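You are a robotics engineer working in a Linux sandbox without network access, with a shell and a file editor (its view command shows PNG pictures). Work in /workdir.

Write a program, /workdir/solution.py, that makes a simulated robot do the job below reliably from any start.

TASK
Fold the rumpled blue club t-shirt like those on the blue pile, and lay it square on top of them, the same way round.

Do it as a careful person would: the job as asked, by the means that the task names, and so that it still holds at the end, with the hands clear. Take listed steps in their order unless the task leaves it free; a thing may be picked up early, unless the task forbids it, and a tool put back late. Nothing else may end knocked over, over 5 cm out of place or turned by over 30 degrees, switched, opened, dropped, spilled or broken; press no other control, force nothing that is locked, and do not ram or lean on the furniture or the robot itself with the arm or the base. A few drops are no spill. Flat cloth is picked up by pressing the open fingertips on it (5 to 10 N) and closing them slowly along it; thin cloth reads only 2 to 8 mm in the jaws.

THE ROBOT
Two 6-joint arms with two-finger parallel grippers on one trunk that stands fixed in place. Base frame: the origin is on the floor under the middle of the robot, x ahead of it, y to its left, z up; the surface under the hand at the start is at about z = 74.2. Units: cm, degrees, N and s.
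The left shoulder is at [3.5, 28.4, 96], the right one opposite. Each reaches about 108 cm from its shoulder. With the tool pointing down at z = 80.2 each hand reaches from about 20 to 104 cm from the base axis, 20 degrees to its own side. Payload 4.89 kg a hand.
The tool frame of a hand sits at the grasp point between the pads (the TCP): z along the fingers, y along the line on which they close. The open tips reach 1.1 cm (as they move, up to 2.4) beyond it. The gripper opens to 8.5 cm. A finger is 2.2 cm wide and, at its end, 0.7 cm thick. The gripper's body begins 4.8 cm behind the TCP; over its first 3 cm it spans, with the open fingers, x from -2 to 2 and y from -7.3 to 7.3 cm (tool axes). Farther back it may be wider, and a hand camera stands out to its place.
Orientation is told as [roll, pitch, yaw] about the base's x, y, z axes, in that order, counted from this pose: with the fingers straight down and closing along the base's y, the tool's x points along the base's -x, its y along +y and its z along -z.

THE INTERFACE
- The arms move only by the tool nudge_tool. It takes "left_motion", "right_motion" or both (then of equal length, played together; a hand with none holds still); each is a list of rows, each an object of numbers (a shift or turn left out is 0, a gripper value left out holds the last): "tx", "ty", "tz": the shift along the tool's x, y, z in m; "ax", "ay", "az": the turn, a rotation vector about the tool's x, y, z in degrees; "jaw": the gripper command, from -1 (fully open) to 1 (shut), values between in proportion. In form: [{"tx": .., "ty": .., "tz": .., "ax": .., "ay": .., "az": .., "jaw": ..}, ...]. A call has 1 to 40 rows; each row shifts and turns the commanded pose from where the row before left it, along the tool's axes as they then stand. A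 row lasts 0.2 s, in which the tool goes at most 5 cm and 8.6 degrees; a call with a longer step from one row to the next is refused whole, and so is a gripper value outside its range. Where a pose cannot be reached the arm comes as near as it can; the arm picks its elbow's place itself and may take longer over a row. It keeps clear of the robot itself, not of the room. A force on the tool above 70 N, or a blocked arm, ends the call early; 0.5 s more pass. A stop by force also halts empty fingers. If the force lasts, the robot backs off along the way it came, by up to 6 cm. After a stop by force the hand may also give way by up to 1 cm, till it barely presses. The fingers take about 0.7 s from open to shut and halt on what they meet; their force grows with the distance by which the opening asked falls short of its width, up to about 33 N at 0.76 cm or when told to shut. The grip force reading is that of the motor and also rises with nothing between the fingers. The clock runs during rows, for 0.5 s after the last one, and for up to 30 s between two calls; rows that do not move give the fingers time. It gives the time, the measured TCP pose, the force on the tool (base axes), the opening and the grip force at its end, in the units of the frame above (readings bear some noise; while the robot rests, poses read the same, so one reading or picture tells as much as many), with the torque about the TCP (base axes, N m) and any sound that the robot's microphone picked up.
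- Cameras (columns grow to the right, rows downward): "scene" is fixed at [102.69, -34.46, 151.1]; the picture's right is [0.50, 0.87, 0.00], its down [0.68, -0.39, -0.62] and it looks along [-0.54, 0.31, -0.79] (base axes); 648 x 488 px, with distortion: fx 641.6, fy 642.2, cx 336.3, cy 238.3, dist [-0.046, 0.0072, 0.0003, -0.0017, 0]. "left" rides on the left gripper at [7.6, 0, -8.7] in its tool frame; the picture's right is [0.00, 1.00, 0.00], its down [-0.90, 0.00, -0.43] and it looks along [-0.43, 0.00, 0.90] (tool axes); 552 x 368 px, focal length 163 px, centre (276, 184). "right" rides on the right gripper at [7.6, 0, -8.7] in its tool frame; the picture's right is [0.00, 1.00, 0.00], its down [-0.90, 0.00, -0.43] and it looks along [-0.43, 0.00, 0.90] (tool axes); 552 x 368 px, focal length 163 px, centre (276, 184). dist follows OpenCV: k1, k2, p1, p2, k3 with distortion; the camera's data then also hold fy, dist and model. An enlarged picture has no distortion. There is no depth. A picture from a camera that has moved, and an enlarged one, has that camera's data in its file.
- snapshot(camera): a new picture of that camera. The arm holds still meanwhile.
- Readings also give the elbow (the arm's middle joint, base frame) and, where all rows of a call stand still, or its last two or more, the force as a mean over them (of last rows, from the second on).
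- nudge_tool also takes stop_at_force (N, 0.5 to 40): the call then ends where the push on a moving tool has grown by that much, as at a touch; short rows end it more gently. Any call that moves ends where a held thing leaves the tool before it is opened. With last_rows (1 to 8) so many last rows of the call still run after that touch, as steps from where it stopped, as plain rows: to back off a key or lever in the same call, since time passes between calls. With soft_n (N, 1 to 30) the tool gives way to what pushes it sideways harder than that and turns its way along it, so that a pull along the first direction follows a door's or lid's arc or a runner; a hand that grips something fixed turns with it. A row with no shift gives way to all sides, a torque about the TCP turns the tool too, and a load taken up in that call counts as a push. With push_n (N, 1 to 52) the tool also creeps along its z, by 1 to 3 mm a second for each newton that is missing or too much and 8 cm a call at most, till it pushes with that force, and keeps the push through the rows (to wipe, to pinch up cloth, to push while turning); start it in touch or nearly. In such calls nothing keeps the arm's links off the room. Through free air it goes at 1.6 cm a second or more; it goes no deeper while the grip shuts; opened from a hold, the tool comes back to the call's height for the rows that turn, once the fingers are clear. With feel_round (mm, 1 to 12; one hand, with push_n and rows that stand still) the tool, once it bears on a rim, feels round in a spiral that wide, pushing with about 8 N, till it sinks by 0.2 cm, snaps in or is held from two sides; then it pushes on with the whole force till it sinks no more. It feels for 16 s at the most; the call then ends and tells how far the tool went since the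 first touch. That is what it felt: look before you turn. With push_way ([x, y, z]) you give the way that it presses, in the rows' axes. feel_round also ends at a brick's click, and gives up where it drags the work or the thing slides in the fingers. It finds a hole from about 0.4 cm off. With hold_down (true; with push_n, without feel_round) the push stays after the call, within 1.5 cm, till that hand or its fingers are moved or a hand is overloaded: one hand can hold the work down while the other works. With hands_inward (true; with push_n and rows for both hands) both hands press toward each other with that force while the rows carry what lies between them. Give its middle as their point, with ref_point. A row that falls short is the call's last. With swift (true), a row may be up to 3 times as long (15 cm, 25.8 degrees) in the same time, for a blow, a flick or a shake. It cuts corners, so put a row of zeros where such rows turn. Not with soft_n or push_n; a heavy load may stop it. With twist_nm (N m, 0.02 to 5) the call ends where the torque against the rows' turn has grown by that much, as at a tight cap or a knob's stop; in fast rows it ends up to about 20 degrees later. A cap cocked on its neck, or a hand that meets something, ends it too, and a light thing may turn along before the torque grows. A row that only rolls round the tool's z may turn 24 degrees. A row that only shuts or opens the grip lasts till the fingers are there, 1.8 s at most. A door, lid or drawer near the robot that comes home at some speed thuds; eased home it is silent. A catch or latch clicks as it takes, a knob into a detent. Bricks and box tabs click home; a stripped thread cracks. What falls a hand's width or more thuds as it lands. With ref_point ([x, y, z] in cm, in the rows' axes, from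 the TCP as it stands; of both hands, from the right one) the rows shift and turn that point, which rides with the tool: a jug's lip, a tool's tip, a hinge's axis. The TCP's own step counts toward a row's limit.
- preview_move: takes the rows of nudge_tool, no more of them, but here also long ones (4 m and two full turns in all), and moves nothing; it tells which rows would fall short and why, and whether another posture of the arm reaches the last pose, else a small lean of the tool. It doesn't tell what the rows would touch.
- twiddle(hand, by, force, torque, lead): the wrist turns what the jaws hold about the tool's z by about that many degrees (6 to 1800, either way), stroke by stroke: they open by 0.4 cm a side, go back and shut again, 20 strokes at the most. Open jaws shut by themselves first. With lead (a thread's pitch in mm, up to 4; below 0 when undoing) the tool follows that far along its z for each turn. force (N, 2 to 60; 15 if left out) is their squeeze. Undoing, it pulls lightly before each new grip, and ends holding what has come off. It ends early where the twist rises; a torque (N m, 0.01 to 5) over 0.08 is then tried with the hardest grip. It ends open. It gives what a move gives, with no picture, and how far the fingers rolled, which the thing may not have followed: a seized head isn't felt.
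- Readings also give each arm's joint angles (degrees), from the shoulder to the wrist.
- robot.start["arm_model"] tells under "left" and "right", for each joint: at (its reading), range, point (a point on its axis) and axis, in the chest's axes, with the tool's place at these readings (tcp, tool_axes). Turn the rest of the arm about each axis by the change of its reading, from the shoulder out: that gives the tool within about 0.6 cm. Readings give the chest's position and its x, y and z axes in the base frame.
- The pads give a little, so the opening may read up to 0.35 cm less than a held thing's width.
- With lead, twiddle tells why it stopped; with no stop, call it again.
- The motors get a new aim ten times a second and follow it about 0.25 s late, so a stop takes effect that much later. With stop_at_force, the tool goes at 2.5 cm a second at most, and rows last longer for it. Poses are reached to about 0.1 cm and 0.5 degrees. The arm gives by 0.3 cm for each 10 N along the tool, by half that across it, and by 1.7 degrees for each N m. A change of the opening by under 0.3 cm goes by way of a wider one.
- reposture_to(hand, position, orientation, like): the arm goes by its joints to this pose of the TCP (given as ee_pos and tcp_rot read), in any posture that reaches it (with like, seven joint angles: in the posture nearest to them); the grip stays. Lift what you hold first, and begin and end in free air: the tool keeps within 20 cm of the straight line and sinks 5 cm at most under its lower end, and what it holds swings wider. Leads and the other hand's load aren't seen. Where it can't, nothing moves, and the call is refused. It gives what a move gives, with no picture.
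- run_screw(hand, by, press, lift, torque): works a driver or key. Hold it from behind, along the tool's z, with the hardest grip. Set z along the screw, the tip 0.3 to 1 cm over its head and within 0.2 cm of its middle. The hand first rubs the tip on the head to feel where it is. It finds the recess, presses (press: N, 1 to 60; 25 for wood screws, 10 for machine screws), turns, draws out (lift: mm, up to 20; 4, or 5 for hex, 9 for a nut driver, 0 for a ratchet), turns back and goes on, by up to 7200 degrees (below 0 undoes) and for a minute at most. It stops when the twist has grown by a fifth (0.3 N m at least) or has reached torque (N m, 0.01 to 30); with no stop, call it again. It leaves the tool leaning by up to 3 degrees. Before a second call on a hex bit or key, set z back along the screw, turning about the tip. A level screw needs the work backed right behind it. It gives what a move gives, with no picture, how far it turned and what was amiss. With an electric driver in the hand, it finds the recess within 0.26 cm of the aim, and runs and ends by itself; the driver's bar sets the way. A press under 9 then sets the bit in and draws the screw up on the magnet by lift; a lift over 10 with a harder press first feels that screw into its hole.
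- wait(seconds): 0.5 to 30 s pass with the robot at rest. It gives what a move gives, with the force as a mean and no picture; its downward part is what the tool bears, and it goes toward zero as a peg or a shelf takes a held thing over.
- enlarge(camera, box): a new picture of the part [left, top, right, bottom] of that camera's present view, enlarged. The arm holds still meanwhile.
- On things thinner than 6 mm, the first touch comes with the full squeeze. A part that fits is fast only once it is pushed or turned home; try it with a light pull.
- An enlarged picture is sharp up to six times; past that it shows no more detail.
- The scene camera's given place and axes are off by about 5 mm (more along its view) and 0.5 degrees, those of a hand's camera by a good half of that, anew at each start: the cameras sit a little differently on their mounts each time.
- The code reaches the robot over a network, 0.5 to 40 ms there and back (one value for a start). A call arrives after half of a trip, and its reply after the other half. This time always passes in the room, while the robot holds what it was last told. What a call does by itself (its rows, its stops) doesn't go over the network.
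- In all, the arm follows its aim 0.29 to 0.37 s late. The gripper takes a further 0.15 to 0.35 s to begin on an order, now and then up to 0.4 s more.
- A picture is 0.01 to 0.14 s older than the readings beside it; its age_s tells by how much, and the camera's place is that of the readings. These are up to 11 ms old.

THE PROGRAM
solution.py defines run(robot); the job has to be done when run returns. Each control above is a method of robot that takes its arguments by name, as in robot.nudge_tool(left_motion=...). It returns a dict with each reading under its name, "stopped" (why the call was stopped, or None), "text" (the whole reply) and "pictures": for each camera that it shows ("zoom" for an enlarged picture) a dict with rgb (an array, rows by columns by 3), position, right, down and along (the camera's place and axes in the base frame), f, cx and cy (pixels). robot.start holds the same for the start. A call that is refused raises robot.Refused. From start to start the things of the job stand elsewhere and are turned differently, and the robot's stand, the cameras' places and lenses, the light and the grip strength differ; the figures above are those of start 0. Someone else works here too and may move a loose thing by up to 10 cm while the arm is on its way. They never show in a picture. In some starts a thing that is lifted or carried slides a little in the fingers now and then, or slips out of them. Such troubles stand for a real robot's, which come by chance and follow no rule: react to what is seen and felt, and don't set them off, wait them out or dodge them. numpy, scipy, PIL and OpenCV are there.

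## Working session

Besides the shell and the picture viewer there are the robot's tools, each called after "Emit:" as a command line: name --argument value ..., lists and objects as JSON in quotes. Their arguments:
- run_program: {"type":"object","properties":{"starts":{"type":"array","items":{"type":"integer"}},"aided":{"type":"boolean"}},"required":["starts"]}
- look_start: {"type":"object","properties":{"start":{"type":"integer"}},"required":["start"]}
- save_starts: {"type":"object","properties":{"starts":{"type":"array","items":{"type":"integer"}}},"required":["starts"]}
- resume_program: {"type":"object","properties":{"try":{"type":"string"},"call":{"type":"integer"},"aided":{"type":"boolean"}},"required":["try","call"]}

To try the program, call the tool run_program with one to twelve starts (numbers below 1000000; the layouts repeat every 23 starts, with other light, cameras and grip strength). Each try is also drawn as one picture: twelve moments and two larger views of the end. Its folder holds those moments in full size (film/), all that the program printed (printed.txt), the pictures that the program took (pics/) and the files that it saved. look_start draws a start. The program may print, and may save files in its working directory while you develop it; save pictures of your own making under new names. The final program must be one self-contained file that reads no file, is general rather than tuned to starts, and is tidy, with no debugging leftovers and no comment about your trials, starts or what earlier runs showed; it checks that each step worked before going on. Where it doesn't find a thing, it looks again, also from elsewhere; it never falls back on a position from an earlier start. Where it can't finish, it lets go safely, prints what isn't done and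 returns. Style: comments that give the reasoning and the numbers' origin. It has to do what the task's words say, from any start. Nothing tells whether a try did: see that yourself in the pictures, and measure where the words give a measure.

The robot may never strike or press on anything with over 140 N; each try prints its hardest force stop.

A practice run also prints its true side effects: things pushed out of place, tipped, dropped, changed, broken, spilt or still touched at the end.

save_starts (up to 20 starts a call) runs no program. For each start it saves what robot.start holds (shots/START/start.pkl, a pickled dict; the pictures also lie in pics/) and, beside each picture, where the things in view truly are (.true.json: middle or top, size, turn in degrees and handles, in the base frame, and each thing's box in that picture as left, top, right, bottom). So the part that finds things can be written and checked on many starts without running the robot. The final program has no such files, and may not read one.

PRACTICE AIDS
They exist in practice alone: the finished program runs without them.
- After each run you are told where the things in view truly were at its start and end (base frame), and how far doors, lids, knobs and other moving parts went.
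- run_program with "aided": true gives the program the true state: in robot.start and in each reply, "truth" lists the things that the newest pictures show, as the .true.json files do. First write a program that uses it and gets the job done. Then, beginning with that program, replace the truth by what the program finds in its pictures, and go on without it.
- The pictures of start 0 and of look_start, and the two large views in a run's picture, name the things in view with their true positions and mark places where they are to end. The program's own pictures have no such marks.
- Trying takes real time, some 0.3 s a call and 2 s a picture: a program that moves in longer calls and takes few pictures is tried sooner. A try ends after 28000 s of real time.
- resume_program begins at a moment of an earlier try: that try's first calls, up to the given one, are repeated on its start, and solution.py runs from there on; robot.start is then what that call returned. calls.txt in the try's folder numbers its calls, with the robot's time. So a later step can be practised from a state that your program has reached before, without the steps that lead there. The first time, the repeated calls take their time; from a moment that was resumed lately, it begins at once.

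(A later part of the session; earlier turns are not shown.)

```bash
cd /workdir; cat src/a_head.py src/b_arms.py
```

```text
"""Fold the rumpled club t-shirt and lay it square on the blue pile.

Units are cm, degrees and N.
"""
import collections
import functools
import itertools

import cv2
import numpy as np
from scipy import ndimage, optimize
from scipy.spatial.transform import Rotation

HANDS = ("left", "right")
TABLE = 74.2                # height of the mat, as the task gives it
PILE_TOP = TABLE + 4.0      # two folded shirts of 2 cm each


def vec(*numbers):
    return np.array(numbers, float)


def unit(v):
    return v / max(np.linalg.norm(v), 1e-9)


def heading(degrees):
    a = np.radians(degrees)
    return np.stack([np.cos(a), np.sin(a)], -1)


def bearing(v):
    return np.degrees(np.arctan2(v[..., 1], v[..., 0]))


def wrap(degrees):
    return (degrees + 180) % 360 - 180


def across(v):
    """The vector turned a quarter turn to the left."""
    return np.stack([-v[..., 1], v[..., 0]], -1)


def turned(points, degrees):
    c, s = heading(degrees)
    return points @ np.array([[c, s], [-s, c]])


def length(v):
    return np.linalg.norm(v, axis=-1)


def grid(*axes):
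    """All combinations of the given values, one to a row."""
    return np.stack(np.meshgrid(*axes, indexing="ij"), -1).reshape(-1, len(axes)).astype(float)


class Mishap(Exception):
    """A step did not go as planned; the shirt has to be looked at again."""


class Stuck(Exception):
    """The job cannot go on."""
# ---------------------------------------------------------------- the arms
# A pose is [x, y, z, yaw, lean x, lean y]: the point between the shut fingertips, the turn of
# the upright tool, and how far the fingers then slant towards x and y. Such poses can be
# blended linearly. The jaws close across the yaw; the camera sits against it.

TIP = 2.4                               # shut fingertips beyond the TCP
UPRIGHT = np.diag([-1.0, 1.0, -1.0])    # the tool's axes at no turn
CAMERA = vec(7.6, 0, -8.7 - TIP)        # from the fingertips, in tool axes
# From robot.start["arm_model"]: upper arm, forearm, side step, wrist, wrist to fingertips.
UPPER, FORE, OFFSET, WRIST, TOOL = 42.5, 39.2, 13.4, 10.0, 24.2 + TIP
SPAN = (20.0, UPPER + FORE - 1.2)       # shoulder to wrist, short of folded up and of straight
# Corners of the gripper's body, of the camera and of the flange, from the fingertips.
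SHELL = np.vstack([grid([-2, 2], [-5, 5], [-7.2]), grid([10], [-2.5, 2.5], [-9.5, -13]),
                   grid([-4.5, 4.5], [-4.5, 4.5], [-14])])
# Balls on the hand, and the radii of all balls from the shoulder out. They hold the room that
# the robot itself keeps between its arms, as preview_move reports it.
ON_HAND = np.array([[0, 0, -21], [0, 0, -15], [0, 0, -9.5], [0, 0, -3.5], CAMERA])
RADII = np.float32([7.5, 7, 6.5, 8, 9.7, 8.7, 7.5, 5.8, 5.8, 5.8, 5.8, 6, 5.5, 5.7, 5.5,
                    4.8, 4.8, 5, 3.3, 4])
APART = 1.8                             # the robot refuses a move from 1.3 between the balls
LEANS = np.vstack([size * heading(np.arange(count) * 360 / count) for size, count
                   in ((0, 1), (10, 6), (20, 8), (30, 12), (40, 12), (50, 12), (60, 12))])


def room_between(left, right):
    """The least distance between two sets of balls."""
    squares = (np.sum(left ** 2, -1)[..., None] + np.sum(right ** 2, -1)[..., None, :]
               - 2 * left @ np.swapaxes(right, -1, -2))
    return np.min(np.sqrt(np.maximum(squares, 0)) - RADII[:, None] - RADII, (-1, -2))


def tool_axes(poses):
    poses = np.atleast_2d(poses)
    zero = np.zeros(len(poses))
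    lean = Rotation.from_rotvec(np.c_[poses[:, 5], -poses[:, 4], zero], degrees=True)
    yaw = Rotation.from_rotvec(np.c_[zero, zero, poses[:, 3]], degrees=True)
    return (lean * yaw).as_matrix() @ UPRIGHT


def raised(pose, by):
    return pose + vec(0, 0, by, 0, 0, 0)


class Arm:
    """What one arm can reach, worked out for many poses at once."""

    def __init__(self, side, root):
        self.side, self.root = side, root
        self.ground = lambda points: TABLE

    def distance(self, points):
        return length(points[..., :2] - self.root[:2])

    def solve(self, poses):
        """The elbow-up posture for each pose, and whether it is within the joints' ranges."""
        poses = np.atleast_2d(poses)
        axes = tool_axes(poses)
        tool = axes[:, :, 2]
        hub = poses[:, :3] - TOOL * tool - self.root
        radius = np.maximum(length(hub[:, :2]), OFFSET + 1e-6)
        swing = bearing(hub) + self.side * np.degrees(np.arcsin(OFFSET / radius))
        out = np.c_[heading(swing), np.zeros(len(poses))]
        link = np.cross(tool, np.c_[across(out), np.zeros(len(poses))])
        bent = length(link)             # near 0 the wrist is singular
        link /= np.maximum(bent, 1e-6)[:, None]
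        wrist = hub - WRIST * link
        ahead = np.sum(wrist * out, 1)
        span = np.hypot(ahead, wrist[:, 2])
        cosine = (span ** 2 + UPPER ** 2 - FORE ** 2) / (2 * span * UPPER)
        lift = np.arctan2(wrist[:, 2], ahead) + np.arccos(np.clip(cosine, -1, 1))
        up = vec(0, 0, 1)
        elbow = UPPER * (np.cos(lift)[:, None] * out + np.sin(lift)[:, None] * up)
        fore_end = ahead[:, None] * out + wrist[:, 2:] * up
        joints = np.stack([elbow, fore_end, wrist, hub], 1) + self.root
        # The last joint's turn, counted on past 180 degrees as the pose's yaw is.
        roll = np.degrees(np.arctan2(np.sum(np.cross(link, axes[:, :, 0]) * tool, 1),
                                     -np.sum(link * axes[:, :, 0], 1)))
        rough = poses[:, 3] - self.facing(poses)
        roll = rough + wrap(roll - rough)
        within = ((span > SPAN[0]) & (span < SPAN[1]) & (ahead > 8) & (radius > OFFSET + 6)
                  & (bent > 0.35) & (np.abs(roll) < 168))
        return axes, joints, within

    def facing(self, poses):
        """The yaw at which the last joint stands about in the middle of its range."""
        return bearing(poses[..., :2] - self.root[:2]) + self.side * 12

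    def unwound(self, poses):
        """The same poses, with the yaw counted from that middle."""
        poses = np.array(poses, float)
        middle = self.facing(poses)
        poses[..., 3] = middle + wrap(poses[..., 3] - middle)
        return poses

    def fits(self, poses):
        """Within reach, with the gripper's body and camera clear of the table and the pile."""
        poses = np.atleast_2d(poses)
        axes, _, within = self.solve(poses)
        shell = poses[:, None, :3] + np.einsum("nij,kj->nki", axes, SHELL)
        return within & np.all(shell[..., 2] > self.ground(shell[..., :2]) + 1.2, 1)

    def slants(self, pose):
        """The slants with which the fingertips can be at the pose's place, and their costs:
        best are a small one and the pose's own."""
        leans = np.vstack([pose[4:], turned(LEANS, bearing(pose[:2] - self.root[:2]))])
        poses = np.c_[np.tile(pose[:4], (len(leans), 1)), leans]
        middle = self.facing(pose)
        poses[:, 3] = np.clip(pose[3], middle - 155, middle + 155)
        # Slanted jaws need more height to open.
        lowest = self.ground(pose[:2]) + 1 + 1.2 * np.sin(np.radians(length(leans)))
        poses[:, 2] = np.maximum(pose[2], lowest)
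        costs = (length(leans) / 30) ** 2 + (length(leans - pose[4:]) / 20) ** 2
        good = self.fits(poses)
        return poses[good], costs[good]

    def reaching(self, pose):
        """The pose, slanted as its reach needs, and failing that drawn in or pushed out."""
        out = unit(pose[:2] - self.root[:2])
        for shift in sorted(range(-40, 25, 2), key=abs):
            poses, costs = self.slants(pose + vec(*shift * out, 0, 0, 0, 0))
            if len(poses):
                return poses[0] if self.fits(pose)[0] else poses[np.argmin(costs)]
        raise Mishap("a pose is out of reach")

    def stretch(self, points, z):
        """The distance at table height that is as hard to reach as these points at height z."""
        return self.distance(points) + 0.4 * max(z - 90, 0)

    def rough(self, points, z):
        """Poses at these points with about the outward slant that their distance needs."""
        lean = np.interp(self.stretch(points, z), [88, 95, 100, 104, 107], [0, 14, 27, 40, 55])
        return np.c_[points, np.full(len(points), z), self.facing(points),
                     lean[:, None] * heading(bearing(points - self.root[:2]))]

    def balls(self, poses):
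        """Centres of the balls that cover the arm, for each pose."""
        poses = np.atleast_2d(poses)
        axes, joints, _ = self.solve(poses)
        elbow, fore_end, wrist, hub = np.moveaxis(joints, 1, 0)
        # The upper arm lies as far to the side of the forearm as the wrist does.
        inward = OFFSET * np.c_[-self.side * across(heading(bearing(elbow + fore_end - 2 * self.root))),
                                np.zeros(len(poses))]
        links = ([self.root + inward + k * (elbow - self.root) for k in np.linspace(0, 1, 6)]
                 + [elbow + k * (fore_end - elbow) for k in np.linspace(0, 1, 6)]
                 + [(fore_end + wrist) / 2, wrist, hub])
        hand = poses[:, None, :3] + np.einsum("nij,kj->nki", axes, ON_HAND)
        return np.float32(np.concatenate([np.stack(links, 1), hand], 1))


class Rig:
    """The robot's arms and cameras, in a working frame that can be laid on the mat."""

    def __init__(self, robot):
        self.robot, self.reading = robot, robot.start
        self.opening = {h: robot.start[h + "_grip_width"] for h in HANDS}
        self.set_frame(vec(0, 0), 0)

    def set_frame(self, origin, angle):
        self.origin = vec(*origin, 0)
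        self.turn = Rotation.from_euler("z", -angle, degrees=True).as_matrix()
        start = self.robot.start
        self.arms = {}
        for hand, side in zip(HANDS, (1, -1)):
            root = vec(*start["chest position"]) + start["arm_model"][hand]["point"][0]
            self.arms[hand] = Arm(side, self.local(root))
        self.aim = {h: self.arms[h].unwound(self.measured(h)) for h in HANDS}

    def local(self, point):
        return self.turn @ (np.asarray(point, float) - self.origin)

    def measured(self, hand):
        turn = Rotation.from_euler("xyz", self.reading[hand + "_tcp_rot"], degrees=True)
        axes = self.turn @ turn.as_matrix() @ UPRIGHT
        tool = axes[:, 2]
        lean = unit(tool[:2]) * np.degrees(np.arccos(np.clip(-tool[2], -1, 1)))
        upright = Rotation.from_rotvec([-lean[1], lean[0], 0], degrees=True).as_matrix() @ axes
        return vec(*self.local(self.reading[hand + "_ee_pos"]) + TIP * tool,
                   bearing(-upright[:, 0]), *lean)

    def force(self, hand):
        return self.turn @ self.reading[hand + "_wrist_force"]

    def width(self, hand):
        return self.reading[hand + "_grip_width"]

    def idle(self, hand):
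        """Beside the trunk and well above the table, out of the other hand's view and way."""
        arm = self.arms[hand]
        place = self.local([38, 56 * arm.side, 108])
        return arm.unwound(vec(*place, bearing(self.turn[:, 0]), 0, 0))

    def gap(self, left, right):
        """The least room between the two arms, for each pair of poses."""
        return room_between(self.arms["left"].balls(left), self.arms["right"].balls(right))

    def best_pair(self, options):
        """From poses and costs by hand, the cheapest that keep the arms apart, and their cost.
        A hand that is not named is idle."""
        sets = [options.get(h) or (self.idle(h)[None], np.zeros(1)) for h in HANDS]
        costs = sets[0][1][:, None] + sets[1][1]
        best = None, np.inf
        if costs.size:
            left, right = (self.arms[h].balls(poses) for h, (poses, _) in zip(HANDS, sets))
            order = np.argsort(costs, axis=None)[:6000]
            for batch in np.split(order, [4, 60, 400, 1500, 3000]):
                if not len(batch) or costs.flat[batch[0]] >= best[1]:
                    break
                i, j = np.unravel_index(batch, costs.shape)
                room = room_between(left[i], right[j])
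                # Some room to spare is wanted for the way there.
                totals = np.where(room < APART, np.inf, costs[i, j] + 0.12 * np.maximum(6 - room, 0) ** 2)
                k = np.argmin(totals)
                if totals[k] < best[1]:
                    poses = dict(left=sets[0][0][i[k]], right=sets[1][0][j[k]])
                    best = {h: poses[h] for h in options}, totals[k]
        return best

    def together(self, wanted):
        """The wanted poses, slanted so that they are within reach and apart, and failing that
        all shifted alike. Also gives the length of that shift."""
        for size in (0, 1.5, 3, 5, 8, 12, 17, 23):
            found = [self.best_pair({h: self.arms[h].slants(pose + vec(*shift, 0, 0, 0, 0))
                                     for h, pose in wanted.items()})
                     for shift in size * heading(np.arange(0, 360, 45 if size else 360))]
            poses, _ = min(found, key=lambda pair: pair[1])
            if poses:
                return poses, size
        raise Mishap("the hands cannot be there together")

    def sweep(self, poses, stations):
        """The poses that take one hand, or two as if joined by a bar, through stations:
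        (middle, height, turn from now, span or None). Also gives a cost for all that had to
        be slanted or shifted. Long stretches are divided, so that a turn goes round."""
        places = np.array([pose[:2] for pose in poses.values()])
        middle = places.mean(0)
        spokes = dict(zip(poses, (0.5 * unit(place - middle) for place in places)))
        yaws = {h: pose[3] for h, pose in poses.items()}
        last = vec(*middle, np.mean([pose[2] for pose in poses.values()]), 0,
                   length(places[0] - places[-1]))
        path, cost = [], 0.0
        for place, z, turn, span in stations:
            station = vec(*place, z, turn, span or last[4])
            pieces = max(length(station[:3] - last[:3]) / 14.5, abs(station[3] - last[3]) / 17)
            for state in np.linspace(last, station, int(pieces) + 2)[1:]:
                wanted = {h: vec(*state[:2] + turned(spokes[h], state[3]) * state[4], state[2],
                                 yaws[h] + state[3], *turned(pose[4:], state[3] - last[3]))
                          for h, pose in poses.items()}
                before, (poses, shift) = poses, self.together(wanted)
                halfway = {h: (before[h] + poses[h]) / 2 for h in poses}
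                if len(poses) == 2 and self.gap(**halfway)[0] < APART:
                    path.append(self.together(halfway)[0])
                    cost += 1
                path.append(poses)
                # High up a shift does no harm; low down it moves the cloth on the table.
                cost += shift * np.interp(state[2] - TABLE, [8, 35], [1, 0.1])
                cost += 0.1 * sum((length(pose[4:]) / 30) ** 2 for pose in poses.values())
                last = state
        return path, cost

    def rows(self, hand, start, end, count, opening):
        poses = np.linspace(start, end, count + 1)
        axes = tool_axes(poses)
        shifts = np.diff(poses[:, :3] - TIP * axes[:, :, 2], axis=0) / 100
        shifts = np.einsum("nji,nj->ni", axes[:-1], shifts)
        turns = Rotation.from_matrix(axes[:-1].transpose(0, 2, 1) @ axes[1:]).as_rotvec(True)
        rows = [dict(zip(("tx", "ty", "tz", "ax", "ay", "az"), map(float, row)))
                for row in np.c_[shifts, turns].round(6)]
        opening = self.opening[hand] if opening is None else opening
        for row, width in zip(rows, np.linspace(self.opening[hand], opening, count + 1)[1:]):
            row["jaw"] = float(np.clip(1 - width / 4.25, -1, 1))
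        self.opening[hand] = opening
        return rows

    def move(self, *legs, **options):
        """Play legs in one go. A leg gives poses by hand, and may give "opening" (of these
        hands' jaws, in cm), "step" (cm a row) and "rows" (the least number of them).
        Returns why the robot stopped early, if it did."""
        hands = [h for h in HANDS if any(h in leg for leg in legs)]
        rows = {h: [] for h in hands}
        for leg in legs:
            ends = {h: leg.get(h, self.aim[h]) for h in hands}
            count = leg.get("rows", 1)
            for hand, end in ends.items():
                change = end - self.aim[hand]
                turn = abs(change[3]) + length(change[4:])
                shift = length(change[:3]) + TIP * np.radians(length(change[4:]))
                count = max(count, int(np.ceil(max(shift / leg.get("step", 4.9), turn / 8.5))))
            for hand, end in ends.items():
                opening = leg.get("opening") if hand in leg else None
                rows[hand] += self.rows(hand, self.aim[hand], end, count, opening)
                self.aim[hand] = end
        for first in range(0, len(rows[hands[0]]), 40):
            motions = {h + "_motion": rows[h][first:first + 40] for h in hands}
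            self.reading = self.robot.nudge_tool(**motions, **options)
            if self.reading["stopped"]:
                break
        dev_move(self, hands, len(rows[hands[0]]), options)  # DEV
        stopped = self.reading["stopped"]
        for hand in hands:
            pose, aim = self.measured(hand), self.aim[hand]
            pose[3] = aim[3] + wrap(pose[3] - aim[3])
            if not stopped and length(pose[:3] - aim[:3]) > 2.0:
                stopped = "fell short"
            # Rows are relative, so small errors add up; only a loaded arm is off its aim.
            if stopped or "push_n" in options or length(self.force(hand)) < 2.5:
                self.aim[hand] = pose
        return stopped

    def route(self, hand, end):
        """Waypoints through free air: up, across and down."""
        arm, start = self.arms[hand], self.aim[hand]
        ends = np.array([start, end])
        ends[:, 2] = np.maximum(ends[:, 2], TABLE + 10)     # over the pile and the heap
        return np.array([start] + [arm.reaching(p) for p in np.linspace(*ends, 5)] + [end])

    def travel(self, ends, opening=None, detour=True):
        """Empty hands to their poses: together if they keep apart, else one after the other,
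        else by way of their idle places."""
        routes = {h: self.route(h, ends[h]) if h in ends else np.tile(self.aim[h], (7, 1))
                  for h in HANDS}
        left, right = routes["left"], routes["right"]
        stay = lambda pose: np.tile(pose, (6, 1))
        orders = [(left, right),
                  (np.vstack([left, stay(left[-1])]), np.vstack([stay(right[0]), right])),
                  (np.vstack([stay(left[0]), left]), np.vstack([right, stay(right[-1])]))]
        dense = lambda poses: np.linspace(poses[:-1], poses[1:], 4)[1:].reshape(-1, 6)
        rooms = [min(self.gap(dense(a), dense(b)).min(), APART) for a, b in orders]
        if max(rooms) < 0.5 and detour and len(ends) == 2:
            self.travel({h: self.idle(h) for h in HANDS}, detour=False)
            return self.travel(ends, opening, detour=False)
        if max(rooms) < min(-1, self.gap(left[0], right[0])[0] - 1):
            raise Mishap("the arms would meet")
        poses = dict(zip(HANDS, orders[int(np.argmax(rooms))]))
        legs = [{h: poses[h][k] for h in ends} for k in range(1, len(poses["left"]))
                if any(length(poses[h][k] - poses[h][k - 1]) > 0.01 for h in ends)]
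        legs = legs or [dict(ends)]
        legs[min(1, len(legs) - 1)]["opening"] = opening
        stopped = self.move(*legs)
        if stopped:
            raise Mishap("on the way: " + stopped)

    def camera(self, picture):
        """A picture with its camera's place and axes in the working frame."""
        axes = {k: self.turn @ picture[k] for k in ("right", "down", "along")}
        return dict(picture, position=self.local(picture["position"]), **axes)
```

```bash
cd /workdir; cat src/c_eyes.py src/e_bench.py src/g_hands.py src/dev_hooks.py
```

```text
# ---------------------------------------------------------------- pictures

CLEAR_ROWS = 200        # in a hand camera's picture the fingers begin below this row


def project(camera, points):
    offset = np.asarray(points, float) - camera["position"]
    depth = np.maximum(offset @ camera["along"], 1e-3)
    return np.stack([camera["cx"] + camera["f"] * (offset @ camera["right"]) / depth,
                     camera["cy"] + camera["f"] * (offset @ camera["down"]) / depth], -1)


def at_height(points, z):
    return np.concatenate([points, np.full(points.shape[:-1] + (1,), z)], -1)


def hand_camera(pose):
    """Where the hand's camera would be at this pose (the task's figures for its mount)."""
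    axes = tool_axes(pose)[0]
    return dict(position=pose[:3] + axes @ CAMERA, right=axes[:, 1], f=163, cx=276, cy=184,
                down=axes @ vec(-0.9, 0, -0.43), along=axes @ vec(-0.43, 0, 0.9))


def corners(low, high):
    return np.array([low, [high[0], low[1]], high, [low[0], high[1]]], float)


def disc(radius):
    size = 2 * int(round(radius)) + 1
    return cv2.getStructuringElement(cv2.MORPH_ELLIPSE, (size, size))


def morph(mask, kind, radius):
    return cv2.morphologyEx(mask.astype(np.uint8), kind, disc(radius)).astype(bool)


class Chart:
    """A raster over a rectangle of the table; rows run along x and columns along y."""

    def __init__(self, low, high, scale):
        self.low, self.scale = np.asarray(low, float), scale
        self.shape = tuple(np.ceil((high - self.low) * scale).astype(int))

    def points(self):
        return self.place(np.moveaxis(np.indices(self.shape), 0, -1))

    def place(self, cells):
        return self.low + (cells + 0.5) / self.scale

    def cells(self, points):
        return (points - self.low) * self.scale - 0.5

    def read(self, raster, points):
        where = np.moveaxis(self.cells(np.atleast_2d(points)), -1, 0)
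        return ndimage.map_coordinates(raster, where, order=1, mode="nearest", output=float)

    def fill(self, polygon):
        mask = np.zeros(self.shape, np.uint8)
        cv2.fillPoly(mask, [np.int32(self.cells(polygon)[:, ::-1] * 16)], 1, shift=4)
        return mask.astype(bool)

    def outside(self, mask):
        """Signed distance from the mask's edge in cm, negative within."""
        distance = ndimage.distance_transform_edt
        return np.where(mask, 0.5 - distance(mask), distance(~mask) - 0.5) / self.scale

    def outline(self, mask):
        found, _ = cv2.findContours(mask.astype(np.uint8), cv2.RETR_EXTERNAL, cv2.CHAIN_APPROX_NONE)
        return self.place(max(found, key=len)[:, 0, ::-1])

    def patches(self, mask, least):
        """The mask's connected parts of at least this many square cm, largest first."""
        labels, _ = ndimage.label(mask)
        areas = np.bincount(labels.ravel())[1:] / self.scale ** 2
        return [labels == k + 1 for k in np.argsort(-areas) if areas[k] >= least]


def hull(points):
    return cv2.convexHull(np.float32(points))[:, 0].astype(float)


class View(Chart):
    """A picture laid flat on a level plane, and its colours."""

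    def __init__(self, camera, low, high, z, scale, last_row=None):
        super().__init__(low, high, scale)
        self.eye, self.z = camera["position"], z
        pixels = np.float32(project(camera, at_height(self.points(), z)) - 0.5)
        rows, columns = camera["rgb"].shape[:2]
        self.seen = np.all((pixels >= 0) & (pixels <= [columns - 1, last_row or rows - 1]), -1)
        pixels[~self.seen] = -9
        self.rgb = cv2.remap(camera["rgb"], pixels, None, cv2.INTER_CUBIC)
        smooth = cv2.GaussianBlur(np.float32(self.rgb), (0, 0), 0.8) + 2
        # Logs of colour ratios do not depend on shade. Red against green is about -0.5 on the
        # mat, -0.35 on the shirt and 0 on the table; blue against green -0.1, 0.45 and 0.05.
        red, blue = np.log(smooth[..., 0] / smooth[..., 1]), np.log(smooth[..., 2] / smooth[..., 1])
        self.green = self.seen & (red < -0.28) & (blue < 0.16) & (smooth[..., 1] > 30)
        if self.green.sum() > 60 * scale ** 2:      # the mat tells this camera's colour cast
            red -= np.median(red[self.green]) + 0.52
            blue -= np.median(blue[self.green]) + 0.10
        self.shade = np.log(smooth.sum(-1))
        self.blue = self.seen & (blue > 0.19) & (blue - red > 0.42)
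        self.yellow = self.seen & (red > 0) & (blue < -0.35)
        self.pale = self.seen & ~self.blue & (red > -0.22) & (smooth[..., 1] > 50)

    def hidden_by(self, polygon, top):
        """The part of this view that is covered by an upright block."""
        stretch = (self.eye[2] - self.z) / (self.eye[2] - top)
        return self.fill(hull(np.vstack([polygon, self.eye[:2] + (polygon - self.eye[:2]) * stretch])))


def viewpoint(arm, low, high):
    """The pose from which the camera sees the rectangle most nearly from above, and how far
    off its middle that is. The picture is clear from 23 degrees behind the fingers' line to 31
    ahead of it, and far wider sideways."""
    middle = (low + high) / 2
    height = max(26.0, 1.02 * (high - low)[0], 0.45 * (high - low)[1])
    inward = unit(arm.root[:2] - middle)
    for offset in sorted(range(-30, 70, 3), key=abs):
        eye = middle + offset * inward
        angles = np.degrees(np.arctan2(vec(low[0], high[0]) - eye[0], height))
        sideways = np.degrees(np.arctan2(middle[1] - eye[1], height))
        for roll in (0, 0.5, 1):
            pose = vec(0, 0, 0, 0, angles.mean() - 4, roll * sideways)
            pose[:3] = vec(*eye, TABLE + height) - tool_axes(pose)[0] @ CAMERA
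            pose = arm.unwound(pose)
            if arm.fits(pose)[0]:
                return pose, abs(offset)
    return None, np.inf


def look(rig, low, high, z=TABLE, scale=5):
    """A view of the rectangle, by the hand that is placed better, with the other out of it."""
    options = {h: viewpoint(rig.arms[h], low, high) for h in HANDS}
    hand = min(HANDS, key=lambda h: options[h][1] + 0.1 * rig.arms[h].distance((low + high) / 2))
    if options[hand][0] is None:
        raise Stuck("no hand can look there")
    rig.travel({h: options[h][0] if h == hand else rig.idle(h) for h in HANDS})
    return glance(rig, hand, low, high, z, scale)


def glance(rig, hand, low, high, z, scale):
    """A view of the rectangle from where the hand is."""
    pixels = project(hand_camera(rig.aim[hand]), at_height(corners(low, high), z))
    first = np.clip(pixels.min(0) - 3, 0, [512, CLEAR_ROWS - 40])
    last = np.clip(pixels.max(0) + 3, first + 30, [552, CLEAR_ROWS])
    reply = rig.robot.enlarge(camera=hand, box=[int(k) for k in (*first, *last)])
    camera = rig.camera(reply["pictures"]["zoom"])
    last_row = camera["cy"] + (CLEAR_ROWS - 184) * camera["f"] / 163
    view = View(camera, low, high, z, scale, min(last_row, len(camera["rgb"]) - 1))
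    dev_view(view, camera)  # DEV
    return view
# ---------------------------------------------------------------- the work place

RIM = 2.5                   # the table ends this far in front of the mat


def rectangle(points):
    """Middle, bearing of the short side, and short and long side of the least box round points."""
    middle, (a, b), angle = cv2.minAreaRect(np.float32(points))
    return vec(*middle), angle + (0 if a < b else 90), vec(min(a, b), max(a, b))


def find_mat(rig):
    """Lay the working frame on the mat: origin at its near left corner, x away from the robot.
    Returns the mat's far right corner and a view of the table round it."""
    views = [View(rig.camera(picture), vec(10, -110), vec(140, 110), TABLE, 2,
                  None if name == "scene" else CLEAR_ROWS)
             for name, picture in rig.robot.start["pictures"].items()]
    view, green = views[0], np.any([v.green for v in views], 0)
    elsewhere = [vec(70, 0), vec(60, -45), vec(60, 45)]
    for looks in range(7):
        patches = view.patches(morph(green, cv2.MORPH_CLOSE, 2), 80)
        if patches:
            middle, angle, size = rectangle(view.points()[patches[0]])
            middle = (rig.turn.T @ vec(*middle, 0) + rig.origin)[:2]
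            angle = angle + bearing(rig.turn[0])
            angle += 180 * (heading(angle) @ middle < 0)
            rig.set_frame(middle + turned(size * [-0.5, 0.5], angle), angle)
            rim = morph(patches[0], cv2.MORPH_DILATE, view.scale)
            rim_seen = view.seen[rim].all() and not (rim[[0, -1]].any() or rim[:, [0, -1]].any())
            if looks and rim_seen and size[0] > 35:
                return size * [1, -1]
            middle = size * [0.5, -0.5]
        elif elsewhere:
            rig.set_frame(vec(0, 0), 0)
            middle = elsewhere.pop(0)
        else:
            break
        view = look(rig, middle - [31, 50], middle + [31, 50], scale=4)
        green = view.green
    raise Stuck("the mat is not to be seen")


def bounds(points, margin):
    return points.min(0) - margin, points.max(0) + margin


class Bench:
    """The mat, the pile, and the free room on the table."""

    def __init__(self, rig):
        self.rig = rig
        self.far = find_mat(rig)
        self.mat = corners(vec(0, self.far[1]), vec(self.far[0], 0))
        self.around = vec(-5, self.far[1] - 25), vec(self.far[0] + 20, 32)
        self.pile = self.find_pile(None)
        self.expected = self.around
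        heap = self.find_shirt()
        self.chart = Chart(self.around[0] - 30, self.around[1] + 30, 1)
        # Free are the mat, a narrow rim round it, and the spot where the shirt lay.
        self.room = np.minimum(self.chart.outside(self.chart.fill(self.mat)) - 1.5,
                               self.chart.outside(self.chart.fill(hull(heap.edge))) - 2)
        for arm in rig.arms.values():
            arm.ground = self.ground
        self.heap = heap

    def pile_outline(self, margin):
        return self.pile.place(corners(vec(NECK - PACK[0], -PACK[1] / 2) - margin,
                                       vec(NECK, PACK[1] / 2) + margin))

    def off_pile(self, points):
        inside = self.pile.pattern(points) - PACK_MIDDLE
        return np.max(np.abs(inside) - PACK / 2, -1)

    def ground(self, points):
        return np.where(self.off_pile(points) < 1.5, PILE_TOP, TABLE)

    def trespass(self, points):
        """How far these points lie outside the free room, or within a centimetre of the pile."""
        return np.maximum(np.maximum(self.chart.read(self.room, points), 1 - self.off_pile(points)), 0)

    def find_pile(self, place, loose=None):
        """The pose of the pile's top shirt, measured from right above it. `loose` is the
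        outline of the shirt to be folded, which may touch the pile."""
        for _ in range(5):
            close = place is not None
            region = (place - 19, place + 19) if close else self.around
            # A folded shirt's outline is that of its rounded sides, halfway up.
            view = look(self.rig, *region, PILE_TOP - 1.2, 6 if close else 4)
            hidden = None
            if loose is not None:
                shrink = (view.eye[2] - view.z) / (view.eye[2] - TABLE)
                hidden = morph(view.fill(view.eye[:2] + (loose - view.eye[:2]) * shrink),
                               cv2.MORPH_DILATE, 1.2 * view.scale)
            fits = [fit_pack(cloth, anchor) for cloth in cloths(view, hidden) for anchor in cloth.prints()]
            pose, off = min(fits, key=lambda fit: fit[1], default=(None, np.inf))
            middle = pose.place(PACK_MIDDLE) if off < 2.5 else None
            dev("pile", middle, pose and wrap(pose.angle), off)  # DEV
            if close and off < 1.0 and length(middle - place) < 4:
                return pose
            place = middle
        raise Stuck("the blue pile is not to be seen")

    def find_shirt(self):
        """The loose shirt, seen whole and from close by."""
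        low, high = self.expected
        for _ in range(4):
            view = look(self.rig, low, high, TABLE + 0.5)
            off_table = view.points()[..., 0] < 0.3 - RIM
            found = cloths(view, view.hidden_by(self.pile_outline(1.0), PILE_TOP) | off_table)
            if not found:
                low, high = self.around
                continue
            cloth = found[0]
            framed = morph(np.pad(view.seen, 1), cv2.MORPH_ERODE, 2)[1:-1, 1:-1]
            whole = not (cloth.mask & ~framed).any()
            low, high = bounds(cloth.edge, 6 if whole else 12)
            self.expected = low, high
            if whole and view.shape[1] < 100 * view.scale:
                return cloth
        raise Stuck("the shirt is not to be seen")
# ---------------------------------------------------------------- handling cloth

PRESS = 6.5         # N on the open fingertips; the task asks for 5 to 10
HELD = 0.1          # cm: cloth reads 0.2 to 0.8 in the jaws, empty jaws read 0


class Hands:
    """Pinching, carrying and letting go."""

    def __init__(self, rig):
        self.rig = rig
        self.holding = []

    def go(self, *legs, **options):
        stopped = self.rig.move(*legs, **options)
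        if stopped:
            raise Mishap(stopped)

    def check(self):
        empty = [h for h in self.holding if self.rig.width(h) < HELD]
        if empty:
            raise Mishap(f"nothing in the {empty[0]} hand")

    def poses(self):
        return {h: self.rig.aim[h] for h in self.holding}

    def middle(self):
        return np.mean([pose[:2] for pose in self.poses().values()], 0)

    def bar(self):
        """From the right hand to the left."""
        return self.rig.aim["left"][:2] - self.rig.aim["right"][:2]

    def pinch(self, grips, opening):
        """Press the open fingertips on the cloth, close them along it, and lift a little."""
        rig = self.rig
        at = lambda z, **more: dict({h: raised(pose, z) for h, pose in grips.items()}, **more)
        above = at(10)
        if (not all(rig.arms[h].fits(pose)[0] for h, pose in above.items())
                or len(above) == 2 and rig.gap(**above)[0] < APART):
            above, _ = rig.together(above)
        rig.travel({h: above.get(h, rig.idle(h)) for h in HANDS}, opening)
        self.go(at(2), at(0.6, step=1))
        self.holding = list(grips)
        self.go(at(0.6, rows=4), at(0.6, opening=0), push_n=PRESS)
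        self.go(at(2, step=1))
        self.check()

    def carry(self, stations, step=4.9):
        path, _ = self.rig.sweep(self.poses(), stations)
        self.go(*[dict(poses, step=step) for poses in path])
        self.check()

    def stretch(self, most):
        """Draw the hands apart until the cloth between them is just taut."""
        to = lambda span: self.rig.sweep(
            self.poses(), [(self.middle(), self.rig.aim["left"][2], 0, span)])[0]
        if most - length(self.bar()) > 0.5:
            taut = self.rig.move(*to(most), stop_at_force=2.5)
            self.check()
            if taut:        # the stop comes 0.3 s late, that is 0.8 cm a hand
                self.go(*to(length(self.bar()) - 1.0))
        dev("span", length(self.bar()))  # DEV

    def keep(self, hand):
        """Leave the cloth to this hand alone."""
        for other in set(self.holding) - {hand}:
            self.go({other: self.rig.aim[other], "opening": 3.5})
            self.rig.travel({other: self.rig.idle(other)})
        self.holding = [hand]

    def release(self, way):
        """Open, and brush the pinched ridge outwards while rising."""
        poses, self.holding = self.poses(), []
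        away = lambda z: self.rig.together(
            {h: pose + vec(*1.5 * way, z, 0, 0, 0) for h, pose in poses.items()})[0]
        self.go(dict(poses, opening=3.5), away(0.5), away(8))
import os, re, time, pickle  # DEV
_t0 = time.time(); _n = [0]; START = int((re.search(r"start(\d+)", os.getcwd()) or [0, -1])[1])  # DEV
def dev(*a):  # DEV
    with open("log.txt", "a") as f: f.write(" ".join(str(np.round(x, 1).tolist() if isinstance(x, (np.ndarray, float)) else x) for x in a) + "\n")  # DEV
def dev_move(rig, hands, n, options):  # DEV
    r = rig.reading  # DEV
    dev(f"   [{r['time_s']:6.1f} real {time.time() - _t0:5.0f}] n={n}", options or "", (r["stopped"] or "")[:90], re.findall(r"[^.\n]*(?:short|block|reach|sound|heard)[^\n]*", r["text"])[:2] or "", *[x for h in hands for x in ("|", h[0], rig.measured(h), "err", length(rig.measured(h)[:3] - rig.aim[h][:3]), "F", rig.force(h), f"w{rig.width(h)} g{r[h + '_grasp_force']}")])  # DEV
def dev_view(view, camera):  # DEV
    _n[0] += 1  # DEV
    pickle.dump(dict(camera=camera, low=view.low, high=view.low + np.array(view.shape) / view.scale, z=view.z, scale=view.scale), open(f"v{_n[0]:02d}.pkl", "wb"))  # DEV
    cv2.imwrite(f"v{_n[0]:02d}.png", view.rgb[::-1, ::-1, ::-1]); dev("view", _n[0], "eye", view.eye)  # DEV
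class DevResume:  # DEV
    def __init__(s, robot):  # DEV
        s.r = robot; s.start = robot.start  # DEV
        if robot.start["time_s"] > 1:  # DEV
            o = pickle.load(open(f"/workdir/shots/{START % 23}/start.pkl", "rb")); s.start = {**o, **{k: v for k, v in robot.start.items() if k not in ("pictures", "arm_model")}}  # DEV
    def __getattr__(s, k): return getattr(s.r, k)  # DEV
```

```bash
cd /workdir; cat src/d_shirt.py
```

```text
# ---------------------------------------------------------------- the shirt
# The pattern was measured in pictures of the shirt lying flat. Its origin is the shirt's middle,
# with x towards the collar and y across.

NECK, HEM, FLANK = 22.0, -22.0, 15.5
HALF = np.array([(20.5, 0), (20.9, 3), (NECK, 5.3), (18.2, 12.3), (12.5, 23), (3.8, 19.2),
                 (4.6, FLANK), (HEM, FLANK)])
PRINT = vec(6.0, 0)         # middle of the train and its lettering
PRINT_AREA = 98.0
CREASE = 9.3                # the shirts on the pile are folded this far from the middle line
PACK = vec(22.7, 18.6)      # their length and width
PACK_MIDDLE = vec(NECK - PACK[0] / 2, 0)


def both_sides(half):
    return np.vstack([half, half[::-1] * [1, -1]])


class Shape(Chart):
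    """A polygon with its distance field and evenly spaced points along its edge."""

    def __init__(self, polygon):
        super().__init__(polygon.min(0) - 15, polygon.max(0) + 15, 4)
        self.mask = self.fill(polygon)
        self.field = self.outside(self.mask)
        self.edge = self.outline(self.mask)[::5]

    def distance(self, points):
        return self.read(self.field, points)


PATTERN = Shape(both_sides(HALF))
PACKED = Shape(both_sides(np.vstack([HALF[:3], (19.8, CREASE), (NECK - PACK[0], CREASE)])))


def with_print(view, blue):
    """The cloth with its print filled in, and the print alone. The print's widest part is
    5 cm across; pale bays that open to the outside are table, not print."""
    light = view.pale | view.yellow
    pad = 4 * view.scale
    closed = morph(np.pad(blue, pad), cv2.MORPH_CLOSE, 2.8 * view.scale)[pad:-pad, pad:-pad]
    closed = ndimage.binary_fill_holes(closed)
    table = light & ~morph(closed, cv2.MORPH_DILATE, view.scale)
    table = ndimage.binary_dilation(table, np.ones((3, 3)), 3 * view.scale, light)
    marks = light & closed & ~table
    return ndimage.binary_fill_holes(morph(blue | marks, cv2.MORPH_CLOSE, 1)), marks


class Cloth:
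    """One patch of blue cloth in a view; it may go on where the view is `hidden`."""

    def __init__(self, view, mask, marks, hidden):
        self.view, self.mask, self.marks = view, mask, marks & mask
        self.points = view.points()[mask]
        self.area = mask.sum() / view.scale ** 2
        self.print_area = self.marks.sum() / view.scale ** 2
        self.edge = view.outline(mask)[::int(0.8 * view.scale)]
        self.field = view.outside(mask)
        self.lenient_field = view.outside(mask | hidden)
        self.true_edge = self.edge[view.read(self.lenient_field, self.edge) > -0.4]

    def distance(self, points):
        return self.view.read(self.field, points)

    def missing(self, points):
        """How far these points are from any place where the cloth may be."""
        return np.maximum(self.view.read(self.lenient_field, points), 0)

    def print_middle(self):
        return self.view.points()[self.marks].mean(0)

    def prints(self):
        """The middle of each print, for two shirts that touch make one patch."""
        view = self.view
        groups = view.patches(morph(self.marks, cv2.MORPH_DILATE, 2 * view.scale), PRINT_AREA)
        return [view.points()[group & self.marks].mean(0) for group in groups]

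    def near(self, point, radius):
        return self.points[length(self.points - point) < radius]

    def tips(self):
        """Corners that stick out, as (corner, place to pinch it, sharpness). The sharpness is
        0 on a straight edge and 0.5 at a right angle; taken close up, it tells a true corner
        of the shirt from a rounded lobe of the heap."""
        found = []
        for corner in hull(self.edge):
            share = [len(self.near(corner, r)) / (np.pi * (r * self.view.scale) ** 2) for r in (2, 2.8, 5)]
            found.append((corner, self.near(corner, 3.2).mean(0), 1 - 2 * np.mean(share)))
        tips = []
        for tip in sorted(found, key=lambda tip: -tip[2]):
            if all(length(tip[0] - other[0]) > 5 for other in tips):
                tips.append(tip)
        return tips

    def seams(self):
        """How strongly each place looks like the edge of an upper layer: a thin dark line."""
        plain = morph(self.mask & self.view.blue, cv2.MORPH_ERODE, 0.7 * self.view.scale)
        shade = self.view.shade
        dip = cv2.morphologyEx(shade, cv2.MORPH_BLACKHAT, disc(0.9 * self.view.scale))
        return np.where(plain, dip - np.median(dip[plain]), 0)


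def cloths(view, hidden=None):
    """The patches of blue cloth in the view that could be a shirt, largest first."""
    hidden = np.zeros(view.shape, bool) if hidden is None else hidden
    mask, marks = with_print(view, view.blue & ~hidden)
    mask = morph(mask, cv2.MORPH_OPEN, 0.4 * view.scale)
    return [Cloth(view, patch, marks, hidden) for patch in view.patches(mask, 120)]


class Pose2:
    """Where the pattern lies on the table."""

    def __init__(self, angle, middle):
        self.angle, self.middle = angle, np.asarray(middle, float)

    def place(self, points):
        return self.middle + turned(np.asarray(points, float), self.angle)

    def pattern(self, points):
        return turned(points - self.middle, -self.angle)


def settle(residuals, guess, scale=1.0):
    """Least squares that takes little notice of crumpled corners."""
    return optimize.least_squares(residuals, guess, loss="cauchy", f_scale=scale, max_nfev=25,
                                  xtol=1e-3, ftol=1e-3)


def misfit(residuals):
    return float(np.sqrt(np.mean(np.minimum(np.abs(residuals), 4) ** 2)))


def fit_pack(cloth, anchor):
    """The pose of a folded shirt with its print here, and how far its outline is off, in cm."""
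    edge = cloth.true_edge[length(cloth.true_edge - anchor) < 21]

    def residuals(p):
        pose = Pose2(p[0], p[1:])
        return np.r_[PACKED.distance(pose.pattern(edge)), cloth.missing(pose.place(PACKED.edge))]

    guesses = [vec(a, *(anchor - turned(PRINT, a))) for a in range(0, 360, 10)]
    best = settle(residuals, min(guesses, key=lambda p: misfit(residuals(p))))
    # Other cloth may lie against one side, so the worst third does not count.
    return Pose2(best.x[0], best.x[1:]), np.percentile(np.abs(best.fun), 67)


class Fold(Pose2):
    """The pattern with one straight fold. Its middle lies by the pose; whatever is more than
    `offset` out in the direction `way` is folded over or under as a flap."""

    def __init__(self, p):
        super().__init__(p[0], p[1:3])
        self.way, self.offset = heading(p[3]), p[4]
        self.misfit, self.face_up, self.flap_on_top = np.inf, None, None

    def beyond(self, points):
        return points @ self.way - self.offset

    def mirrored(self, points):
        return points - 2 * self.beyond(points)[..., None] * self.way

    def folded(self, points):
        points = np.asarray(points, float)
        return np.where(self.beyond(points)[..., None] > 0, self.mirrored(points), points)

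    def where(self, points):
        return self.place(self.folded(points))

    def distance(self, points):
        points = self.pattern(points)
        layers = np.minimum(PATTERN.distance(points), PATTERN.distance(self.mirrored(points)))
        return np.maximum(layers, self.beyond(points))

    def clearance(self, points):
        """How far these points of the pattern lie from the other layer; below 0 they overlap."""
        return PATTERN.distance(self.mirrored(np.atleast_2d(points)))


class FoldLibrary:
    """Coarse silhouettes of all single folds, each with its fold along the raster's first row."""

    def __init__(self):
        self.cells = grid(np.arange(0.5, 48), np.arange(-29.5, 30))     # depth, along
        self.lines = [(a, c) for a in range(0, 360, 5)
                      for c in np.arange(0.5, (both_sides(HALF) @ heading(a)).max() + 1, 1.5)]
        self.masks = np.zeros((len(self.lines), len(self.cells)), np.uint8)
        for mask, (angle, offset) in zip(self.masks, self.lines):
            for sign in (-1, 1):
                points = turned(self.cells * [sign, 1] + [offset, 0], angle)
                cells = np.clip(np.rint(PATTERN.cells(points)).astype(int), 0,
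                                np.array(PATTERN.shape) - 1)
                mask |= PATTERN.mask[cells[:, 0], cells[:, 1]]

    def guesses(self, cloth, count):
        """The best matches, trying each long straight side of the patch as the fold."""
        outline = cv2.approxPolyDP(np.float32(hull(cloth.edge)), 1.2, True)[:, 0].astype(float)
        sides = sorted(zip(outline, np.roll(outline, -1, 0)), key=lambda s: -length(s[1] - s[0]))
        centre, masks, found = cloth.points.mean(0), np.float32(self.masks), []
        for start, end in sides[:5]:
            out = unit(across(end - start))
            out *= np.sign(out @ (start - centre))
            foot = centre + out * np.percentile((cloth.points - centre) @ out, 99.5)
            feet = foot + np.arange(-10, 11)[:, None] * across(out)
            spread = turned(self.cells * [-1, 1], bearing(out))
            seen = np.float32(cloth.distance(feet[:, None] + spread) < 0)
            shared = masks @ seen.T
            match = shared / (masks.sum(1)[:, None] + cloth.area - shared)
            for k in np.argsort(-match.max(1))[:40]:
                angle, offset = self.lines[k]
                middle = feet[np.argmax(match[k])] - offset * out
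                found.append((match[k].max(), vec(bearing(out) - angle, *middle, angle, offset)))
        chosen = []
        for _, p in sorted(found, key=lambda f: -f[0]):
            if all(abs(wrap(p[0] - q[0])) > 12 or length(p[1:3] - q[1:3]) > 4
                   or abs(wrap(p[3] - q[3])) > 20 for q in chosen):
                chosen.append(p)
        return chosen[:count]


def fit_fold(cloth, library):
    """The singly folded patterns that match the patch, best first."""
    def residuals(p):
        fold = Fold(p)
        return np.r_[fold.distance(cloth.true_edge), cloth.missing(fold.where(PATTERN.edge))]

    folds = []
    for guess in library.guesses(cloth, 8):
        result = settle(residuals, guess)
        fold = Fold(result.x)
        fold.misfit = misfit(result.fun)
        judge_layers(fold, cloth)
        folds.append(fold)
    return sorted(folds, key=lambda fold: fold.misfit + fold.doubt)


def judge_layers(fold, cloth):
    """Decide from the print and from the layers' edges which layer is on top and which shows
    its front; `doubt` tells how badly even the best reading agrees with the print."""
    view = cloth.view
    ink = PRINT + grid(np.arange(-5, 5.5), np.arange(-5.5, 6))
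    near_print = morph(cloth.marks, cv2.MORPH_DILATE, 1.2 * view.scale)
    seen = view.read(near_print, fold.where(ink)) > 0.5
    stray = 0.0
    if cloth.print_area:
        marks = view.points()[cloth.marks][::5]
        stray = cloth.print_area * np.mean(length(marks[:, None] - fold.where(ink)).min(1) > 2.5)
    seams = ndimage.maximum_filter(cloth.seams(), 2 * view.scale)
    inner = PATTERN.edge[(fold.clearance(PATTERN.edge) < -2)
                         & (cloth.distance(fold.where(PATTERN.edge)) < -1.5)]
    lines = []
    for flap in (False, True):
        points = inner[(fold.beyond(inner) > 0) == flap]
        lines.append(np.sum(np.clip(view.read(seams, fold.where(points)), 0, 0.3) - 0.15)
                     if len(points) else 0.0)
    on_flap, bare = fold.beyond(ink) > 0, fold.clearance(ink) > 0
    readings = []
    for face_up, flap_on_top in itertools.product((False, True), repeat=2):
        shown = (on_flap != face_up) & ((on_flap == flap_on_top) | bare)
        wrong = np.sum(shown != seen) + stray
        readings.append((wrong - 3 * lines[flap_on_top], wrong, face_up, flap_on_top))
    _, wrong, fold.face_up, fold.flap_on_top = min(readings)
    fold.doubt = max(wrong - 20, 0) / 80


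class Spread:
    """The shirt face up, with either side open or tucked under. Its body may be pushed up and
    turned against its chest, since a pleat tends to form between the armpits. `creases` gives,
    for each tucked side (1 or -1), the crease's distance from the middle line at collar and hem."""

    HINGE = vec(4, 0)

    def __init__(self, p, sides):
        self.p, self.bend, self.pleat = p, p[3], p[4]
        self.chest = Pose2(p[0], p[1:3])
        self.body = Pose2(p[0] + p[3], self.chest.place(self.HINGE + p[4:6])
                          - turned(self.HINGE, p[0] + p[3]))
        self.creases = {side: p[6 + 2 * k:8 + 2 * k] for k, side in enumerate(sides)}
        self.angle = p[0] + p[3] / 2

    def place(self, points):
        points = np.asarray(points, float)
        return np.where(points[..., :1] > self.HINGE[0] - 0.5,
                        self.chest.place(points), self.body.place(points))

    def crease(self, side, x):
        at_collar, at_hem = self.creases.get(side, (40, 40))
        return at_hem + (at_collar - at_hem) * (x - HEM) / (NECK - HEM)

    def distance(self, points):
        parts = []
        for pose, sign in ((self.chest, 1), (self.body, -1)):
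            within = pose.pattern(points)
            x, y = within.T
            parts.append(np.max([PATTERN.distance(within), sign * (self.HINGE[0] - x) - 1,
                                 y - self.crease(1, x), -y - self.crease(-1, x)], 0))
        return np.minimum(*parts)

    def outline(self):
        x, y = PATTERN.edge.T
        return self.place(np.c_[x, np.clip(y, -self.crease(-1, x), self.crease(1, x))])

    def errors(self, cloth):
        return np.r_[self.distance(cloth.true_edge), cloth.missing(self.outline())]

    def misfit(self, cloth, around=None):
        """How far the outlines differ, in cm: all over, or within 9 cm of a point."""
        errors = self.errors(cloth)
        if around is not None:
            errors = errors[length(np.vstack([cloth.true_edge, self.outline()]) - around) < 9]
        return misfit(errors) if len(errors) else np.inf


def fit_spread(cloth, sides, guess=None):
    """The face-up shirt with these sides tucked that matches the patch best. Without a guess
    the print has to be seen, else there is none."""
    if guess is None and cloth.print_area < 0.45 * PRINT_AREA:
        return None
    anchor = cloth.print_middle() if guess is None else guess.place(PRINT)

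    def residuals(p):
        spread = Spread(p, sides)
        along, aside = spread.chest.pattern(anchor) - PRINT
        # Repeats weigh a residual without making it an outlier.
        return np.r_[spread.errors(cloth), [along] * 3, [aside] * 10,
                     [spread.bend / (15, 6, 1)[len(sides)], spread.pleat / 6, min(spread.pleat, 0), p[5] / 2] * 4]

    guesses = [guess.p] if guess else [
        vec(a, *(anchor - turned(PRINT, a)), 0, pleat, 0, *[CREASE] * 2 * len(sides))
        for a in range(0, 360, 8) for pleat in (0, 5)]
    guesses.sort(key=lambda p: misfit(residuals(p)))
    return Spread(min((settle(residuals, p) for p in guesses[:3]), key=lambda r: r.cost).x, sides)
```

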